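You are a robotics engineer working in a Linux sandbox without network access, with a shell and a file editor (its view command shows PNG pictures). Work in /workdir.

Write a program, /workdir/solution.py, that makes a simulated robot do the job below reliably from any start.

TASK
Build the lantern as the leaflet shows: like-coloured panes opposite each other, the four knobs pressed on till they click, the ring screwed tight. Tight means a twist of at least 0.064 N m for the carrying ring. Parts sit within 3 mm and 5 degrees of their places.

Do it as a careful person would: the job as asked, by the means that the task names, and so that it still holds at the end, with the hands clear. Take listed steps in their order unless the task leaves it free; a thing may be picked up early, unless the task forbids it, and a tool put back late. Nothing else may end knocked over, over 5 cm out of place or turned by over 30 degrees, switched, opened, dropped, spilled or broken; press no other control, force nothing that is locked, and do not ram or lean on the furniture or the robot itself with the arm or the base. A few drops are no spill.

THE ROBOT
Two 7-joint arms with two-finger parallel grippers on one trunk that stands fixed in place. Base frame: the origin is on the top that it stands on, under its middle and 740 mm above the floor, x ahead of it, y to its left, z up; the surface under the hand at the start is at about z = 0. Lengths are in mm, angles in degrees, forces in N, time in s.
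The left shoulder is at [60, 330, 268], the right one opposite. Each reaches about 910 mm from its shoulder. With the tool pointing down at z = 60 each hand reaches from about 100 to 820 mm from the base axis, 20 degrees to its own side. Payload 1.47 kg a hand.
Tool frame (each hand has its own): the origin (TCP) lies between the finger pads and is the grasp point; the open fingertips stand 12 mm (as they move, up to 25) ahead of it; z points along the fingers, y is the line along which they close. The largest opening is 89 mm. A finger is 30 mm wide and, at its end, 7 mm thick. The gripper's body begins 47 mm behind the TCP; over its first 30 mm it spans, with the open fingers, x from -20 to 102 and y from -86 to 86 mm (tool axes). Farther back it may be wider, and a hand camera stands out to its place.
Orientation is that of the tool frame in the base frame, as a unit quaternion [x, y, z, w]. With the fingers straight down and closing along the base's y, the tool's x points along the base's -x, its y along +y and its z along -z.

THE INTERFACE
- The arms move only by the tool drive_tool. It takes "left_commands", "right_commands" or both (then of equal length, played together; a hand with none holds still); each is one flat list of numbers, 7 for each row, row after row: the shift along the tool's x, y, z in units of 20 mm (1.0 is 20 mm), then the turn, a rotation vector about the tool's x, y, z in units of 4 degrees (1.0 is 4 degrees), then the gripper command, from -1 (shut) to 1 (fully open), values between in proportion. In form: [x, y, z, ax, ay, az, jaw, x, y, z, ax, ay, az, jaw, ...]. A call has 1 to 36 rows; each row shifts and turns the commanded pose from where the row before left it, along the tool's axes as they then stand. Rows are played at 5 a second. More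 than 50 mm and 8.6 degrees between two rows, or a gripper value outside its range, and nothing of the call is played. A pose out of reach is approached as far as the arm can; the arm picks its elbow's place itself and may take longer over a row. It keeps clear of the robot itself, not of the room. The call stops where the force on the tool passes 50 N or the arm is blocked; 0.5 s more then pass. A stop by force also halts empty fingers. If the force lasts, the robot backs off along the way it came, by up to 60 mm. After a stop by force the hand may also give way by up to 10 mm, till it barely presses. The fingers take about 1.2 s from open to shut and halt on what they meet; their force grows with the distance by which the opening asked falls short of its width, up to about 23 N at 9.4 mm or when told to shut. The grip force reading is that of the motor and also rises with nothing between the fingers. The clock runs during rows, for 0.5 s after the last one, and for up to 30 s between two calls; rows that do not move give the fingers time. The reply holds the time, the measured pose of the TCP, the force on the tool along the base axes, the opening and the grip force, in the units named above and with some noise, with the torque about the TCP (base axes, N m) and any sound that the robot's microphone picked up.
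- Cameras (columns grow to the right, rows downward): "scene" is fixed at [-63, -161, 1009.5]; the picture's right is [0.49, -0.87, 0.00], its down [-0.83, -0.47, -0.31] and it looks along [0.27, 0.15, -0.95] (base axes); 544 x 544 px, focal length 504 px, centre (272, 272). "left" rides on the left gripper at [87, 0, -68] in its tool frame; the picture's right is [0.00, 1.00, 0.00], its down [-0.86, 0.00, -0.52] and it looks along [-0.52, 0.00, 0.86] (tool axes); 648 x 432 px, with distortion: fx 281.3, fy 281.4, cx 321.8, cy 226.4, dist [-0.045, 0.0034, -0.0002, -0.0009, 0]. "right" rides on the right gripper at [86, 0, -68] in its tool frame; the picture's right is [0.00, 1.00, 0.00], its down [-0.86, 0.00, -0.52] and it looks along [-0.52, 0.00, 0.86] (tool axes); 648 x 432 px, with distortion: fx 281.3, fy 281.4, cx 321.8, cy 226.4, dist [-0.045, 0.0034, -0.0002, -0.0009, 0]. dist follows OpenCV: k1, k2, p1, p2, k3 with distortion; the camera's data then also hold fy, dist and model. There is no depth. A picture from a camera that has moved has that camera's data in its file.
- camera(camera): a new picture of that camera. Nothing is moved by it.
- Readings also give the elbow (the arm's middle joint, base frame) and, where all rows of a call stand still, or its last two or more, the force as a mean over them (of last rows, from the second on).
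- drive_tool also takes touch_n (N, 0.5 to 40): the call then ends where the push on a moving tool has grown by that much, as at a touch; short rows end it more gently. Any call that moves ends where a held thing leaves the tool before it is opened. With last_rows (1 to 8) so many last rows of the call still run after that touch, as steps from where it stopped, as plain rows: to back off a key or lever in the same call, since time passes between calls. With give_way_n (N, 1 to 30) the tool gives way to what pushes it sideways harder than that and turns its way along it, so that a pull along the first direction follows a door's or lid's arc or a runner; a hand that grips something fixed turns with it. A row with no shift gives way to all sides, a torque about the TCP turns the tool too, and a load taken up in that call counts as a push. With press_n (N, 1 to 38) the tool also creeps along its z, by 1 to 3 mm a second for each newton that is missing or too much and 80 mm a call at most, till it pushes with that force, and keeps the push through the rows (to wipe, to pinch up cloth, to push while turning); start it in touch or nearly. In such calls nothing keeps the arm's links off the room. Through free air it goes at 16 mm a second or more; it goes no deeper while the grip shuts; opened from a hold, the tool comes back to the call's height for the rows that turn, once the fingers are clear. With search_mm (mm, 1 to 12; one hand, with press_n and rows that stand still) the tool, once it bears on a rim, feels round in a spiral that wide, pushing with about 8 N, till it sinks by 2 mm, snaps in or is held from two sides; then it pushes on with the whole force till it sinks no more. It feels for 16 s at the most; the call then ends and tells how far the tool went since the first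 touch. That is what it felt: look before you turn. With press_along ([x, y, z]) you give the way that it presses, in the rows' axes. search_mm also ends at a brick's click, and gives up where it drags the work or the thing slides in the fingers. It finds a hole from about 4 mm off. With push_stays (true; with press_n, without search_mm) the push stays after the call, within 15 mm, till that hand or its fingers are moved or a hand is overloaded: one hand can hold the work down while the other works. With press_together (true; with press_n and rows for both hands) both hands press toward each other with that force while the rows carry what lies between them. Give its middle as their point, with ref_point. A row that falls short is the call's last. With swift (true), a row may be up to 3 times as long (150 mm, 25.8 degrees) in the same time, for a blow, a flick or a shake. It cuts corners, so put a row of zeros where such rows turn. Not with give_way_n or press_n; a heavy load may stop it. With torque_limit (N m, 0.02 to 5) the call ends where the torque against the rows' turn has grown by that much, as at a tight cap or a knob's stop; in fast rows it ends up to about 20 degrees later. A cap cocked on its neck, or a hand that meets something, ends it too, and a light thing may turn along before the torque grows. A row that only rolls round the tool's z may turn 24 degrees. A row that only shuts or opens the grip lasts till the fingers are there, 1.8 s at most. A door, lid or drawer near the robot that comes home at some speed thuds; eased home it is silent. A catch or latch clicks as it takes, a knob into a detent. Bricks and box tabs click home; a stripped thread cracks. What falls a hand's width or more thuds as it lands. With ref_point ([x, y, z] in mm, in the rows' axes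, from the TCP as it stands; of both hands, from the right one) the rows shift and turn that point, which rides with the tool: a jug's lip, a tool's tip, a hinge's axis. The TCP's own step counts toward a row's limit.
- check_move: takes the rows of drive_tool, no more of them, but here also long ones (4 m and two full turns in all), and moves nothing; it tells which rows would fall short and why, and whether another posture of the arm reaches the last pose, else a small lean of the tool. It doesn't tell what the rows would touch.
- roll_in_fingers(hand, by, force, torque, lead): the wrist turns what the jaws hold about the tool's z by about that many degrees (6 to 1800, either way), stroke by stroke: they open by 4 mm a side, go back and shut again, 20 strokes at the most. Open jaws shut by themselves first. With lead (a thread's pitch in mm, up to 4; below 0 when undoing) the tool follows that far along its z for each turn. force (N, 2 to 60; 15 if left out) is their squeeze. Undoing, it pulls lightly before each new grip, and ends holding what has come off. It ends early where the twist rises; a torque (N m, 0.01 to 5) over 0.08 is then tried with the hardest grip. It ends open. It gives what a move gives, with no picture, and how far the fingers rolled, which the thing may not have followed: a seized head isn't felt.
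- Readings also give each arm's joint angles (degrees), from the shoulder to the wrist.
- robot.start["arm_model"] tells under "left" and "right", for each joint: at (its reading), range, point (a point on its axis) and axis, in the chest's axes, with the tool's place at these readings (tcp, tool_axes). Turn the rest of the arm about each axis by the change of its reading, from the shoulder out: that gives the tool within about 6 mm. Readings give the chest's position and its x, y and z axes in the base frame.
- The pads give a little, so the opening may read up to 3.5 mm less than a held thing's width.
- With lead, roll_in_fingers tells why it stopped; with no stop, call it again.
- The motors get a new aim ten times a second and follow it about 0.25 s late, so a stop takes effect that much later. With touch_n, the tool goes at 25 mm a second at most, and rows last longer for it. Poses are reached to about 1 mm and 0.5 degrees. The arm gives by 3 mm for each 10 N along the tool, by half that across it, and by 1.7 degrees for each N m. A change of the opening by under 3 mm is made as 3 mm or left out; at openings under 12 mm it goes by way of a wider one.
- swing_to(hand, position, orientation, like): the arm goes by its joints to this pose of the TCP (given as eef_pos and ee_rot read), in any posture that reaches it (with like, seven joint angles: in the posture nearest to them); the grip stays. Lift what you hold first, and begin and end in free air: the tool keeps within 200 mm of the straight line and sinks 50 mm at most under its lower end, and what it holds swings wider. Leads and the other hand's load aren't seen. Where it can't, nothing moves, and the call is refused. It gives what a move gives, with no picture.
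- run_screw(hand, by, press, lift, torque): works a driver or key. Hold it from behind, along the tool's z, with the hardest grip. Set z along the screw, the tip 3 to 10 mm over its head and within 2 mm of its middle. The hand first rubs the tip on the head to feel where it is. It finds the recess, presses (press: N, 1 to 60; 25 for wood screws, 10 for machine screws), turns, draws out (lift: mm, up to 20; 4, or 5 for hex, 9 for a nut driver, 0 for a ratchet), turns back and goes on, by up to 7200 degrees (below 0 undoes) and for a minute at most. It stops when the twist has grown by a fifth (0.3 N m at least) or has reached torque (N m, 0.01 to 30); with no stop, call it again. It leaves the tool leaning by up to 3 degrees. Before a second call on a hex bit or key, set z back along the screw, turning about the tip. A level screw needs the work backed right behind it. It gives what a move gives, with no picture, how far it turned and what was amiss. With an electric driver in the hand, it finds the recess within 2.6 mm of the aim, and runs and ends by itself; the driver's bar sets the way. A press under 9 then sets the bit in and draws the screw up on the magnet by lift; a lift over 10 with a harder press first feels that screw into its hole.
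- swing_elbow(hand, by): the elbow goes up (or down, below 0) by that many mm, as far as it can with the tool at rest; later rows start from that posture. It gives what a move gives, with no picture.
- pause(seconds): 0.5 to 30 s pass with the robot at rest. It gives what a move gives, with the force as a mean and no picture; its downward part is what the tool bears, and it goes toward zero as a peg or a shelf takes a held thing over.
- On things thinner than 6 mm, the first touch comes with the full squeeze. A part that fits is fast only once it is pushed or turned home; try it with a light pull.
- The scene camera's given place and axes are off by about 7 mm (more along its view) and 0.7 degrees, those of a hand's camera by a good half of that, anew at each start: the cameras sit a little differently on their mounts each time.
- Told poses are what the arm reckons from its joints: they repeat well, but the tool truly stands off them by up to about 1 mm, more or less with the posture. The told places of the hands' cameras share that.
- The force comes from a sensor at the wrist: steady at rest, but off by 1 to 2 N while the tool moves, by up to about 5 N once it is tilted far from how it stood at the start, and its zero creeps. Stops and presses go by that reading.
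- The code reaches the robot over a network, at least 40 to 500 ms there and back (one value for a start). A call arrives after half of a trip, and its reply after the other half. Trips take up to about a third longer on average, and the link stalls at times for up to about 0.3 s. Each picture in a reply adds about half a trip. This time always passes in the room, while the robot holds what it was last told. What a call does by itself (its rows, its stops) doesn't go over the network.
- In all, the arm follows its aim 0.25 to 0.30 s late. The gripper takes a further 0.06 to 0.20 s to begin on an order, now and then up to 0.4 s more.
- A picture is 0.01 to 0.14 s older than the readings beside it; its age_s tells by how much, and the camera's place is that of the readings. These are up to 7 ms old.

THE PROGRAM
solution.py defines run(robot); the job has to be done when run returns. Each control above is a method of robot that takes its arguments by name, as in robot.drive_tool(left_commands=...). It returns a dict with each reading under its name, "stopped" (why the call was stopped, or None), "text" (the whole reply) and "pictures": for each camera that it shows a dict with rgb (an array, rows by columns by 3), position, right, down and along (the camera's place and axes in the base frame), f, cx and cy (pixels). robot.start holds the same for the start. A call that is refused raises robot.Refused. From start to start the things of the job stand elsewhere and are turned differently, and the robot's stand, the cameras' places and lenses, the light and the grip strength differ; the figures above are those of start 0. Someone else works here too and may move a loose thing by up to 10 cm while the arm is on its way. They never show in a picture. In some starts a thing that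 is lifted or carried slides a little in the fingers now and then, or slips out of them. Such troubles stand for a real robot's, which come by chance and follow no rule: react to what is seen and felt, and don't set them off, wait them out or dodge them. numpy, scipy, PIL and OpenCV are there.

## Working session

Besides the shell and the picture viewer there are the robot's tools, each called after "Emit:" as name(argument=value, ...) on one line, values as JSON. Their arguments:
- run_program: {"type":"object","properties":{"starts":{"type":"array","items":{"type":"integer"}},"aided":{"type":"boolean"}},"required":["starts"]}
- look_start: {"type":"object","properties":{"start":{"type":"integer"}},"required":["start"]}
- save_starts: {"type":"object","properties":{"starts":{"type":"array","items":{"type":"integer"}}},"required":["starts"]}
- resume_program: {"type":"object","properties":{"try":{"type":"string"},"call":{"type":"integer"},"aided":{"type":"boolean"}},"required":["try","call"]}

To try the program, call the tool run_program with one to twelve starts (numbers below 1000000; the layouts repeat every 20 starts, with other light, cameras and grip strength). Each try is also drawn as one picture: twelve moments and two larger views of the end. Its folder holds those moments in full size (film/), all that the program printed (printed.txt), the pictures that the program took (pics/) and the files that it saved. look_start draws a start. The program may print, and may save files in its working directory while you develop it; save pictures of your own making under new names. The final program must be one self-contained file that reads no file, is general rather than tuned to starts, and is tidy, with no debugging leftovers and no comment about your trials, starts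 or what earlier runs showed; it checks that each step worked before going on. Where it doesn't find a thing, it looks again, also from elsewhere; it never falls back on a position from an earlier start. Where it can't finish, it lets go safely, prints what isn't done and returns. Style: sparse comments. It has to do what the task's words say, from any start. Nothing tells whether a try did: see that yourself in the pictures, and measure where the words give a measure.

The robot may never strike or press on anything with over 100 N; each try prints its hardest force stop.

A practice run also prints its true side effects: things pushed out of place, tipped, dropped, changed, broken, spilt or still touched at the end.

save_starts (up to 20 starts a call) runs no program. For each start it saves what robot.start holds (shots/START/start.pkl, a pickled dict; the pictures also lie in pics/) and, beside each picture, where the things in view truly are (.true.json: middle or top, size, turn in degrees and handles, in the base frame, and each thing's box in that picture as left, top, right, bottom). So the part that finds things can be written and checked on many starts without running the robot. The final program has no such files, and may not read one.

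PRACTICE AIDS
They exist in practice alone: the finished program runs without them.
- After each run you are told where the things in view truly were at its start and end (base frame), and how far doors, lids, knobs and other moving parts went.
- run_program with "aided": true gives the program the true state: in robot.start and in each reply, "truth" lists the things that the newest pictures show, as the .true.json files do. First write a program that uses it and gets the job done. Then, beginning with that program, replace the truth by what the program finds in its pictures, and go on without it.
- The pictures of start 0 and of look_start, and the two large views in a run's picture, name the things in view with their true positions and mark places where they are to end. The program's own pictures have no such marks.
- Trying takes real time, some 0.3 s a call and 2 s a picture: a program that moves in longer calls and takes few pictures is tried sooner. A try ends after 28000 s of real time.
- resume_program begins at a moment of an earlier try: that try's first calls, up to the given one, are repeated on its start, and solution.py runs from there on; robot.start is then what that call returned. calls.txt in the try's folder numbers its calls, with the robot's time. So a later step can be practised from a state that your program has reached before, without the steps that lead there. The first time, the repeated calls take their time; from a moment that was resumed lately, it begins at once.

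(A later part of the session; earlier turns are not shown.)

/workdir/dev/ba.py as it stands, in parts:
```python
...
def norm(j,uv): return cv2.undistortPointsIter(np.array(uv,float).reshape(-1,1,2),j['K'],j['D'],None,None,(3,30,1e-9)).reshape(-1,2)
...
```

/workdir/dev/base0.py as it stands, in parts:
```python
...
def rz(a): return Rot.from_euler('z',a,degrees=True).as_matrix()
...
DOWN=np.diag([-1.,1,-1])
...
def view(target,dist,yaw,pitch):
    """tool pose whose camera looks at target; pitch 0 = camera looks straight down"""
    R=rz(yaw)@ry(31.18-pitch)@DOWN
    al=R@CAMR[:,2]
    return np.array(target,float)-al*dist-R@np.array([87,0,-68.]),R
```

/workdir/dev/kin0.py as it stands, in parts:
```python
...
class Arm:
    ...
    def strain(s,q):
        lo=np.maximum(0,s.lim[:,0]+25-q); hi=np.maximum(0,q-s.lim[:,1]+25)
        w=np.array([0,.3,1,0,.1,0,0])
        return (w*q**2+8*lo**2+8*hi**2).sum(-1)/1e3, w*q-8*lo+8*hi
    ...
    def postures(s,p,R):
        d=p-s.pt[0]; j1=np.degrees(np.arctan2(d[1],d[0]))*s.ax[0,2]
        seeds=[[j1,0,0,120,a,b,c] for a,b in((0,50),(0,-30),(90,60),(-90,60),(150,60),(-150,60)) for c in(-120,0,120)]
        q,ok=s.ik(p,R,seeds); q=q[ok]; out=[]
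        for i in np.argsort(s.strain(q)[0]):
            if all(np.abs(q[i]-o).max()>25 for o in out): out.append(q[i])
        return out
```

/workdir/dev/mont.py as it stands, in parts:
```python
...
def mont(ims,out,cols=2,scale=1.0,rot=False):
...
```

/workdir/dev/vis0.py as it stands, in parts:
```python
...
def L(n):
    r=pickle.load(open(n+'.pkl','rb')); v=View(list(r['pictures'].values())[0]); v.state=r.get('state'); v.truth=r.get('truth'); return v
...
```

View /workdir/pics/m.png

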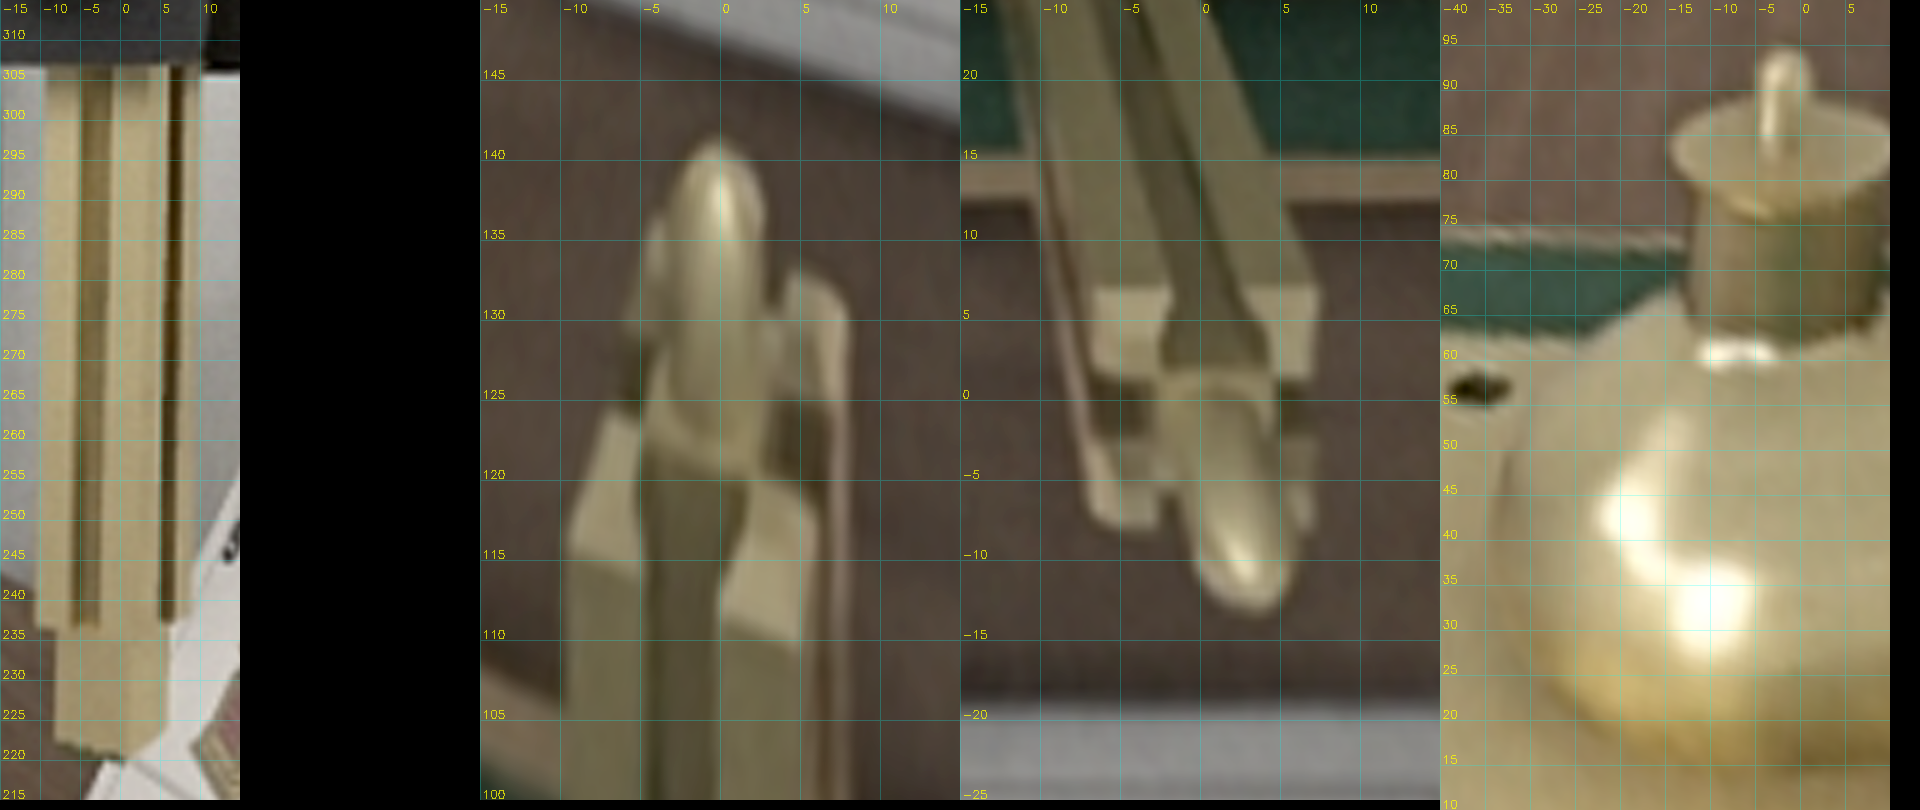

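```bash
cd /workdir; cat > dev/wrap0.py <<'E'
np.set_printoptions(suppress=True,linewidth=170,precision=1)
LOG=open('log.txt','w')
def log(*a): print(*a,file=LOG,flush=True)
def tip(w): return np.sqrt(55**2-(w/2-8.93)**2)-30
class Hand:
    def __init__(s,robot,name):
        s.robot=robot;s.name=name;st=robot.start
        s.arm=Arm(st['arm_model'][name],np.array([0,0,268.]));s.read(st);s.sync();s.jaw=1. if s.opening>80 else (-1 if st[name+'_finger_force']>10 else (s.opening-43.9)/44.9)
    def read(s,r):
        n=s.name;s.r=r;s.mp=np.array(r[n+'_eef_pos']);s.mR=Rot.from_quat(r[n+'_ee_rot']).as_matrix();s.q=np.array(r[n+'_joint angles']);s.opening=r[n+'_opening'];s.F=np.array(r[n+'_wrist_force'])
    def sync(s): s.p,s.R=s.mp.copy(),s.mR.copy()
    def note(s,t):
        r=s.r;ex=[l for l in r['text'].split('\n') if not l.startswith(('left','right','chest','time'))]
        log('%5.1f'%r['time'],s.name,t,s.mp,(s.mp-s.p),'F',s.F,'T',r[s.name+'_ft_torque'],'op',s.opening,r[s.name+'_finger_force'],ex)
    def drive(s,rows,tag='',**k):
        s.read(s.robot.drive_tool(**{s.name+'_commands':[float(x) for r in rows for x in r]},**k));s.note(tag)
        if s.r['stopped'] or 'press_n' in k: s.sync()
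    def go(s,p,R=None,v=40,w=8,wait=0,tag='go',**k):
        p=np.array(p,float);R1=s.R if R is None else R
        rv=Rot.from_matrix(s.R.T@R1).as_rotvec();d=p-s.p
        n=int(min(36-wait,max(1,np.ceil(np.linalg.norm(d)/v),np.ceil(np.degrees(np.linalg.norm(rv))/w))))
        rows=[list((s.R@Rot.from_rotvec(rv*i/n).as_matrix()).T@d/n/20)+list(np.degrees(rv)/n/4)+[s.jaw] for i in range(n)]+[[0]*6+[s.jaw]]*wait
        s.p,s.R=p,R1;s.drive(rows,tag,**k)
    def by(s,d,**k): s.go(s.p+d,**k)
    def grip(s,w):
        s.jaw=float(np.clip((w-43.9)/44.9,-1,1)) if w>0 else -1.;s.drive([[0]*6+[s.jaw]],'grip')
    def press(s,f,n=8,**k): s.drive([[0]*6+[s.jaw]]*n,'press',press_n=f,**k)
    def swing(s,p,R):
        p=np.array(p,float);Q=s.arm.postures(p,R)
        Q.sort(key=lambda q:s.arm.strain(q)[0]+np.abs(q-s.q).max()/150)
        for q in Q[:3]:
            try: r=s.robot.swing_to(hand=s.name,position=[float(x) for x in p],orientation=[float(x) for x in Rot.from_matrix(R).as_quat()],like=[float(x) for x in q])
            except s.robot.Refused as e: log('refused',q,e);continue
            s.read(r);s.p,s.R=p,R;s.note('swing %s'%q.round())
            if r['stopped']: s.sync()
            return
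        raise RuntimeError('no swing')
    def snap(s,name):
        r=s.robot.camera(camera=s.name);r['state']={k:v for k,v in s.r.items() if k not in('pictures','text')}
        pickle.dump(r,open(name+'.pkl','wb'));log('snap',name)
        return r
def truth(r,name): return [t for t in r['truth'] if name in t['name']]
def tlog(r,name):
    for t in truth(r,name): log('   T',t['name'],t['centre'],t['yaw'],t['tilt'])
E
cat > dev/e4.py <<'E'
def run(robot):
    Lh,Rh=Hand(robot,'left'),Hand(robot,'right');U=np.array([0,0,1.])
    # portraits
    Lh.swing([330,130,330],rz(180)@DOWN)
    p,R=view([330,130,400],300,90,90);Rh.swing(p,R);Rh.snap('g0')
    Lh.swing([330,130,330],rz(90)@DOWN);Rh.snap('g1');Lh.grip(16);Rh.snap('g2')
    Rh.swing([330,-400,330],rz(-90)@DOWN)
    # plinth
    P=np.array([296,64,50.]);R=rz(100)@DOWN
    Lh.grip(60);Lh.swing(P+U*100,R);Lh.go(P+U*(tip(42)+.8),v=20);Lh.grip(0);Lh.by(U*20,v=5,wait=3);tlog(Lh.snap('plinth_held'),'plinth')
    P=np.array([300,70,50.]);Lh.go(P+U*45,rz(90)@DOWN,v=10,w=3);Lh.go(P+U*20,v=3,touch_n=6);Lh.grip(60);Lh.by(U*70);tlog(Lh.snap('plinth_down'),'plinth')
    # burner
    R=rz(90)@DOWN;B=np.array([417,97,44.])
    Lh.go(B+U*70,R);Lh.snap('burner_pre');Lh.go(B+U*8,v=20);Lh.grip(0);Lh.by(U*60);Lh.snap('burner_held')
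    Lh.go(P+U*55);Lh.snap('burner_over');Lh.go(P+U*34,v=2,touch_n=4);Lh.grip(56);Lh.by(U*100);tlog(Lh.snap('burner_down'),'burner')
    # posts
    Lh.grip(32)
    for i,(a,b) in enumerate([(1,-1),(-1,-1),(1,1),(-1,1)]):
        S=np.array([401,266+50*i,124.]);Lh.go([Lh.p[0],Lh.p[1],210]);Lh.go(S+U*60);Lh.snap('post%d_pre'%i);Lh.go(S+U*2,v=20);Lh.grip(0)
        Lh.by(U*20,v=5);Lh.go(S+U*160);Lh.snap('post%d_held'%i)
        T=P+[43*a,43*b,96];Lh.go([T[0],T[1],284]);Lh.go(T+U*22,wait=1);Lh.snap('post%d_over'%i);Lh.go(T-U*3,v=2,touch_n=5)
        if Lh.p[2]>T[2]+3: Lh.press(10,search_mm=3)
        Lh.grip(32);Lh.by(U*70);tlog(Lh.snap('post%d_down'%i),'post')
    Lh.swing([330,400,330],rz(90)@DOWN)
    Rh.grip(22)
    for i,(a,b) in enumerate([(0,1),(0,-1),(1,0),(-1,0)]):
        S=np.array([371,-67-50*i,109.]);R=rz(-180)@DOWN
        Rh.swing(S+U*150,R);Rh.go(S+U*50);Rh.snap('pane%d_pre'%i);Rh.go(S+U*5,v=15);Rh.grip(0);Rh.by(U*20,v=5);Rh.go(S+U*175);Rh.snap('pane%d_held'%i)
        T=P+[43*a,43*b,98];R=rz(-180 if b else -90)@DOWN
        Rh.swing(T+U*130,R);Rh.go(T+U*113,wait=1);Rh.snap('pane%d_over'%i);Rh.go(T+U*80,v=2,touch_n=4)
        if Rh.p[2]>T[2]+83: Rh.press(8,search_mm=3)
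        Rh.go([Rh.p[0],Rh.p[1],T[2]-3],v=5,touch_n=6)
        Rh.grip(22);Rh.by(U*110);tlog(Rh.snap('pane%d_down'%i),'pane')
    Rh.swing([330,-400,330],rz(-90)@DOWN)
    Lh.grip(44);R=rz(180)@DOWN
    Lh.swing(P+U*190,R);Lh.snap('pins')
    S=np.array([281,346,84.]);Lh.swing(S+U*160,R);Lh.go(S+U*60);Lh.snap('roof_pre');Lh.go(S+U*9,v=15);Lh.grip(0);Lh.by(U*20,v=5,wait=2);Lh.go(S+U*180);tlog(Lh.snap('roof_held'),'roof')
    T=P+U*(94+64+9);Lh.go([T[0],T[1],264]);Lh.go(T+U*24,wait=1);Lh.snap('roof_over');Lh.go(T-U*4,v=2,touch_n=6);Lh.grip(44);Lh.by(U*70);r=Lh.snap('roof_down');tlog(r,'')
E
cat dev/base0.py dev/kin0.py dev/wrap0.py dev/e4.py > solution.py
```

```text
(no output)
```

Emit:
run_program(starts=[12], aided=true)

```text
start 12: the program ran to its end; ended at 252 s after 177 calls; force stops 0; side effects: none; picture: runs/006_start12/film.png
truly, at the start (base frame, mm): lantern plinth middle [296.0, 64.0, 34.0], turned -170.0 degrees; copper oil burner middle [417.0, 97.0, 28.0], turned -3.0 degrees; grooved post middle [401.0, 416.0, 78.0], turned -90.0 degrees; red jali pane middle [371.0, -67.0, 63.0], turned 0.0 degrees; grooved post middle [401.0, 366.0, 78.0], turned -90.0 degrees; green jali pane middle [371.0, -167.0, 63.0], turned 0.0 degrees; grooved post middle [401.0, 316.0, 78.0], turned -90.0 degrees; red jali pane middle [371.0, -117.0, 63.0], turned 0.0 degrees; grooved post middle [401.0, 266.0, 78.0], turned -90.0 degrees; green jali pane middle [371.0, -217.0, 63.0], turned 0.0 degrees; domed lantern roof middle [281.0, 346.0, 53.0], turned -90.0 degrees; acorn knob middle [442.0, -258.0, 20.0], turned -160.0 degrees; acorn knob middle [225.0, -61.0, 20.0], turned -153.0 degrees; acorn knob middle [380.0, -259.0, 20.0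], turned -118.0 degrees; carrying ring middle [457.0, -133.0, 14.0], turned 40.0 degrees; lantern set board middle [331.0, 96.0, 16.0], turned -90.0 degrees
truly, at the end (base frame, mm): lantern plinth middle [300.0, 69.0, 34.0], turned -179.0 degrees; grooved post middle [257.0, 112.0, 96.0], turned -89.0 degrees; grooved post middle [343.0, 113.0, 96.0], turned -90.0 degrees; green jali pane middle [343.0, 70.0, 97.0], turned 90.0 degrees; grooved post middle [257.0, 26.0, 96.0], turned -89.0 degrees; red jali pane middle [300.0, 27.0, 97.0], turned 0.0 degrees; grooved post middle [343.0, 27.0, 96.0], turned -90.0 degrees; green jali pane middle [257.0, 70.0, 97.0], turned 90.0 degrees; domed lantern roof middle [301.0, 70.0, 178.0], turned -90.0 degrees; acorn knob middle [192.0, -257.0, 13.0], turned 169.0 degrees; acorn knob middle [442.0, -258.0, 20.0], turned -160.0 degrees; acorn knob middle [225.0, -61.0, 20.0], turned -153.0 degrees; acorn knob middle [380.0, -259.0, 20.0], turned -118.0 degrees; lantern set board middle [331.0, 96.0, 16.0], turned -90.0 degrees; jali lantern leaflet middle [578.0, 221.0, 133.0], turned -87.0 degrees
```

```bash
cd /workdir; grep -v "^snap" runs/006_start12/log.txt | sed 's/; the commanded pose now lies on the row.s line, as far along as the tool got//; s/the force on the tool changed by as much as was asked/touch/; s/  */ /g' | awk '!/ go / || /stopped/ || /sound/' | grep -v "T grooved" | cut -c1-330 | head -120
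```

```text
 4.4 left swing [ 36. -28. 0. 126. 0. 81. 37.] [330.4 130.1 330.3] [0.4 0.1 0.3] F [0.2 0. 0. ] T [-0.02, 0.03, 0.01] op 88.8 0.2 []
 9.8 right swing [ 20. -40. -3. 137. 57. 72. 93.] [329.9 -66.3 439.7] [-0.1 0.5 0.5] F [0.6 0.5 1.2] T [-0.24, 0.02, 0.08] op 88.8 0.0 []
 12.5 left swing [ 37. -28. -0. 126. -0. 81. -53.] [329.7 130. 330.4] [-0.3 0. 0.4] F [ 0.1 -0.2 0. ] T [0.02, 0.02, 0.0] op 88.8 0.1 []
 14.4 left grip [329.7 130.3 330.3] [-0.3 0.3 0.3] F [ 0.1 -0.3 0. ] T [0.03, 0.01, 0.0] op 16.3 0.0 []
 19.2 right swing [ -15. -39. 0. 134. 0. 85. -105.] [ 330.2 -400.5 330.2] [ 0.2 -0.5 0.2] F [0.2 0.2 0.1] T [-0.03, 0.03, -0.01] op 88.8 0.0 []
 20.7 left grip [329.7 130.3 330.2] [-0.3 0.3 0.2] F [ 0.1 -0.3 -0.1] T [0.04, 0.02, 0.0] op 60.7 0.0 []
 22.1 left swing [ 48. -16. -0. 147. -0. 49. -32.] [295.5 64.3 149.6] [-0.5 0.3 -0.4] F [ 0. 0.3 -0.2] T [-0.05, 0.0, 0.02] op 60.7 0.2 []
 25.5 left grip [295.7 64.1 74.3] [-0.3 0.1 -0.2] F [-0.6 -0.2 0.7] T [-0.05, 0.23, -0.13] op 42.2 27.7 []
 T lantern plinth [296.0, 64.0, 53.0] -170.0 0
 31.4 left go [299.4 70.4 74.4] [-0.6 0.4 4.4] F [ 0.1 -0.2 -12.5] T [0.02, 0.0, 0.01] op 42.2 27.5 ["stopped in row 9 (left hand): touch"]
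 32.6 left grip [300.1 69.6 74.7] [ 0.7 -0.8 0.3] F [0. 0.1 0. ] T [-0.02, 0.01, 0.02] op 60.7 0.1 []
 T lantern plinth [300.0, 69.0, 34.0] -179.0 0
 38.8 left grip [417.3 96.3 52.3] [ 0.3 -0.7 0.3] F [-0.1 -0.4 0.2] T [-0.04, 0.07, 0.02] op 41.4 27.1 []
 44.0 left go [301.2 69.5 90.6] [ 1.2 -0.5 6.6] F [0.1 0. 0.1] T [-0.02, 0.01, 0.02] op 41.4 26.7 ["stopped in row 10 (left hand): touch"]
 45.2 left grip [301.2 69.5 90.5] [ 0. 0. -0.1] F [0.3 0.2 0.2] T [-0.02, 0.04, 0.01] op 55.9 0.1 []
 T copper oil burner [301.0, 70.0, 66.0] -3.0 0
 47.9 left grip [301. 69.6 190.3] [-0.2 0.1 -0.3] F [ 0.1 -0.2 0. ] T [0.02, 0.01, 0.01] op 32.9 0.1 []
 55.0 left grip [400.9 265.5 126.4] [-0.1 -0.5 0.4] F [-0.1 -0.1 0. ] T [0.0, 0.04, 0.0] op 14.1 28.0 []
 66.4 left grip [342.9 26.4 143.2] [-0.1 -0.6 0.2] F [0.2 0. 0. ] T [0.0, 0.03, 0.0] op 32.6 0.1 []
 73.7 left grip [400.5 315.4 125.7] [-0.5 -0.6 -0.3] F [-0.1 -0.1 -0.1] T [-0.01, 0.03, 0.03] op 14.1 27.5 []
 85.3 left grip [256.8 25.9 143.8] [-0.2 -1.1 0.8] F [0.2 0. 0. ] T [-0.01, 0.04, 0.01] op 32.6 0.1 []
 92.9 left grip [400.9 364.5 125.8] [-0.1 -1.5 -0.2] F [0. 0. 0.] T [-0.02, -0.02, 0.02] op 14.1 27.8 []
104.6 left grip [343.2 112. 142.6] [ 0.2 -1. -0.4] F [-0.2 -0.1 0. ] T [0.01, -0.03, 0.0] op 32.6 0.1 []
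112.4 left grip [400.7 414.5 125.1] [-0.3 -1.5 -0.9] F [ 0. -0.2 -0.3] T [-0.02, 0.04, 0.0] op 14.1 27.4 []
123.8 left grip [256.7 111.1 143.4] [-0.3 -1.9 0.4] F [-0.1 0. -0.2] T [-0.01, -0.03, 0.01] op 32.6 0.0 []
126.9 left swing [ -15. -39. 0. 134. 0. 85. -105.] [329.9 400.3 329.6] [-0.1 0.3 -0.4] F [ 0.2 0. -0.6] T [-0.02, 0.04, 0.01] op 32.6 0.0 []
128.5 right grip [ 330.2 -400.4 330. ] [ 0.2 -0.4 0. ] F [0.1 0.4 0.3] T [-0.05, 0.02, -0.01] op 22.9 0.0 []
132.2 right swing [ 40. -13. -0. 126. 0. 67. 40.] [370.6 -66.7 258.7] [-0.4 0.3 -0.3] F [0.3 0.2 0.5] T [-0.03, 0.04, 0.0] op 22.9 0.1 []
136.2 right grip [371.2 -67.3 113.6] [ 0.2 -0.3 -0.4] F [-0.2 -0.9 0.4] T [-0.16, -0.03, -0.04] op 3.3 25.4 []
141.2 right swing [ 62. 5. 0. 103. 0. 72. 62.] [300.4 112.5 277.8] [ 0.4 -0.5 -0.2] F [ 0.2 0.1 -0.2] T [-0.01, 0.03, 0.0] op 3.3 25.2 []
152.8 right grip [300.3 113.6 147.4] [0.3 0.6 2.4] F [ 0.1 -0.1 0.2] T [0.02, 0.02, 0.0] op 22.9 0.0 []
 T red jali pane [300.0, 113.0, 97.0] 0.0 0
 T green jali pane [371.0, -167.0, 63.0] 0.0 3
 T red jali pane [371.0, -117.0, 63.0] 0.0 3
 T green jali pane [371.0, -217.0, 63.0] 0.0 3
155.5 right swing [ 34. -19. 0. 131. 0. 68. 34.] [ 371.2 -117.3 259.5] [ 0.2 -0.3 0.5] F [0. 0.6 0.6] T [-0.08, -0.01, 0.0] op 22.9 0.1 []
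159.5 right grip [ 370.8 -117.1 113.9] [-0.2 -0.1 -0.1] F [ 0.2 -1.1 0.3] T [-0.1, 0.01, 0.03] op 3.3 25.3 []
164.5 right swing [ 56. -9. 0. 119. 0. 71. 56.] [300.6 26.3 277.8] [ 0.6 -0.7 -0.2] F [ 0.4 0.4 -0.3] T [-0.05, 0.05, -0.01] op 3.3 25.5 []
174.7 right go [300.1 27.1 148. ] [0.1 0.1 3. ] F [0.3 0.2 1. ] T [-0.05, 0.05, 0.01] op 3.3 25.4 ["stopped in row 17 (right hand): touch"]
175.9 right grip [300. 27.1 147.9] [-0.1 0. -0.1] F [0.1 0.1 0.5] T [0.0, 0.01, 0.01] op 22.9 0.0 []
 T red jali pane [300.0, 113.0, 97.0] 0.0 0
 T green jali pane [371.0, -167.0, 63.0] 0.0 3
 T red jali pane [300.0, 27.0, 97.0] 0.0 0
 T green jali pane [371.0, -217.0, 63.0] 0.0 3
178.6 right swing [ 28. -24. 0. 135. 0. 69. 28.] [ 370.8 -167. 259.1] [-0.2 0. 0.1] F [-0.3 -0.1 0.3] T [0.02, -0.04, 0.0] op 22.9 0.0 []
182.5 right grip [ 370.6 -167.3 114.1] [-0.4 -0.3 0.1] F [-0.3 -1.3 0.5] T [-0.11, 0.06, 0.02] op 3.3 25.4 []
187.7 right swing [ 55. 2. 0. 106. 0. 72. -35.] [343.2 70. 277.6] [ 0.2 0. -0.4] F [0. 0.2 0. ] T [-0.02, 0.0, 0.0] op 3.3 25.3 []
197.1 right go [343.6 70.1 147.7] [0.6 0.1 2.7] F [0.2 0.3 0.8] T [-0.06, 0.01, 0.0] op 3.3 24.6 ["stopped in row 17 (right hand): touch"]
198.3 right grip [343.6 70.1 147.6] [ 0. 0. -0.1] F [0.1 0.3 0.4] T [-0.04, 0.02, 0.0] op 22.9 0.0 []
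 T red jali pane [300.0, 113.0, 97.0] 0.0 0
 T green jali pane [343.0, 71.0, 97.0] 90.0 0
 T red jali pane [300.0, 27.0, 97.0] 0.0 0
 T green jali pane [371.0, -217.0, 63.0] 0.0 3
201.6 right swing [ 20. -28. 0. 139. 0. 70. 20.] [ 370.4 -217.1 258.3] [-0.6 -0.1 -0.7] F [0. 0.1 0.2] T [0.0, 0.01, -0.01] op 22.9 0.0 []
205.7 right grip [ 370.6 -217.4 114. ] [-0.4 -0.4 0. ] F [ 0.1 -0.8 0.6] T [-0.12, 0.02, 0.03] op 3.3 25.6 []
211.1 right swing [ 64. -6. -0. 115. 0. 71. -26.] [257.9 69.4 278.1] [ 0.9 -0.6 0.1] F [0.4 0. 0. ] T [0.02, 0.05, 0.0] op 3.3 25.1 []
221.3 right go [257.3 69.4 148. ] [ 0.3 -0.6 3. ] F [ 0.1 -0.4 0.9] T [-0.02, 0.01, 0.0] op 3.3 25.2 ["stopped in row 17 (right hand): touch"]
222.5 right grip [257.3 69.4 147.9] [ 0. 0. -0.1] F [ 0. -0.1 0.4] T [0.02, -0.01, 0.0] op 22.9 0.1 []
 T red jali pane [300.0, 113.0, 97.0] 0.0 0
 T green jali pane [343.0, 71.0, 97.0] 90.0 0
 T red jali pane [300.0, 27.0, 97.0] 0.0 0
 T green jali pane [257.0, 70.0, 97.0] 90.0 0
226.2 right swing [ -15. -39. 0. 134. 0. 85. -105.] [ 329.2 -400.4 330.1] [-0.8 -0.4 0.1] F [0.2 0.2 0.6] T [-0.02, 0.03, 0.0] op 22.9 0.1 []
227.5 left grip [330.2 399.5 329.1] [ 0.2 -0.5 -0.9] F [-0.4 -0.1 0.2] T [0.0, -0.08, -0.01] op 44.4 0.0 []
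231.2 left swing [ 47. -23. 0. 137. 0. 65. 47.] [299.6 69.3 239.3] [-0.4 -0.7 -0.7] F [-0.6 0. 0.3] T [-0.01, -0.09, 0.01] op 44.4 0.1 []
233.2 left swing [ -4. -54. -0. 155. 0. 78. -4.] [281.1 346.2 243.9] [ 0.1 0.2 -0.1] F [-0.7 -0.4 0.2] T [0.06, -0.11, 0.01] op 44.4 0.1 []
238.3 left grip [280.5 346. 92.5] [-0.5 0. -0.5] F [-0.5 0.1 0.4] T [-0.02, -0.08, 0.01] op 24.8 28.1 []
 T domed lantern roof [282.0, 346.0, 224.0] -90.0 1
249.2 left go [300. 69.9 217.3] [ 0. -0.1 4.3] F [-0.8 0. -2.1] T [-0.02, -0.08, 0.0] op 24.8 28.1 ["stopped in row 14 (left hand): touch"]
250.4 left grip [300. 69.9 217.3] [0. 0. 0.] F [-0.7 -0.2 0.2] T [0.01, -0.1, 0.01] op 44.8 0.0 []
 T lantern plinth [300.0, 69.0, 34.0] -179.0 0
 T copper oil burner [301.0, 70.0, 66.0] -3.0 0
 T red jali pane [300.0, 113.0, 97.0] 0.0 0
 T green jali pane [343.0, 70.0, 97.0] 90.0 0
 T red jali pane [300.0, 27.0, 97.0] 0.0 0
 T green jali pane [257.0, 70.0, 97.0] 90.0 0
 T domed lantern roof [301.0, 70.0, 178.0] -90.0 0
 T acorn knob [192.0, -257.0, 13.0] 169.0 0
 T acorn knob [442.0, -258.0, 20.0] -160.0 87
 T acorn knob [225.0, -61.0, 20.0] -153.0 87
 T acorn knob [380.0, -259.0, 20.0] -118.0 87
 T carrying ring [457.0, -133.0, 14.0] 39.0 116
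```

```bash
cd /workdir; grep -n -A3 "snap post0_over" runs/006_start12/log.txt | cut -c1-250;grep -A1 "snap plinth_held" -B2 runs/006_start12/log.txt | cut -c1-200; cat > dev/t6.py <<'E'
exec(open('dev/vis0.py').read())
B='runs/006_start12/'
mont([L(B+n).rgb[:,:,::-1] for n in ['g0','g1','g2','post1_pre','post2_over','pane1_pre','pane3_over','pins','roof_over']],'pics/m.png',3,.95)
E
python3 dev/t6.py
```

```text
46:snap post0_over
47- 65.0 left go [343.   26.3 144.4] [ 0.  -0.7  1.4] F [-0.3  0.6  2.7] T [0.07, 0.09, 0.02] op 14.1 27.8 []
48- 66.4 left grip [342.9  26.4 143.2] [-0.1 -0.6  0.2] F [0.2 0.  0. ] T [0.0, 0.03, 0.0] op 32.6 0.1 []
49- 67.5 left go [343.6  26.7 213.5] [ 0.6 -0.3  0.5] F [0.  0.  0.2] T [0.0, 0.01, 0.01] op 32.6 0.1 []
 25.5 left grip [295.7  64.1  74.3] [-0.3  0.1 -0.2] F [-0.6 -0.2  0.7] T [-0.05, 0.23, -0.13] op 42.2 27.7 []
 27.5 left go [295.6  64.3  94.3] [-0.4  0.3 -0.2] F [  0.1  -0.1 -12.9] T [0.0, 0.01, 0.01] op 42.2 27.7 []
snap plinth_held
   T lantern plinth [296.0, 64.0, 53.0] -170.0 0
```

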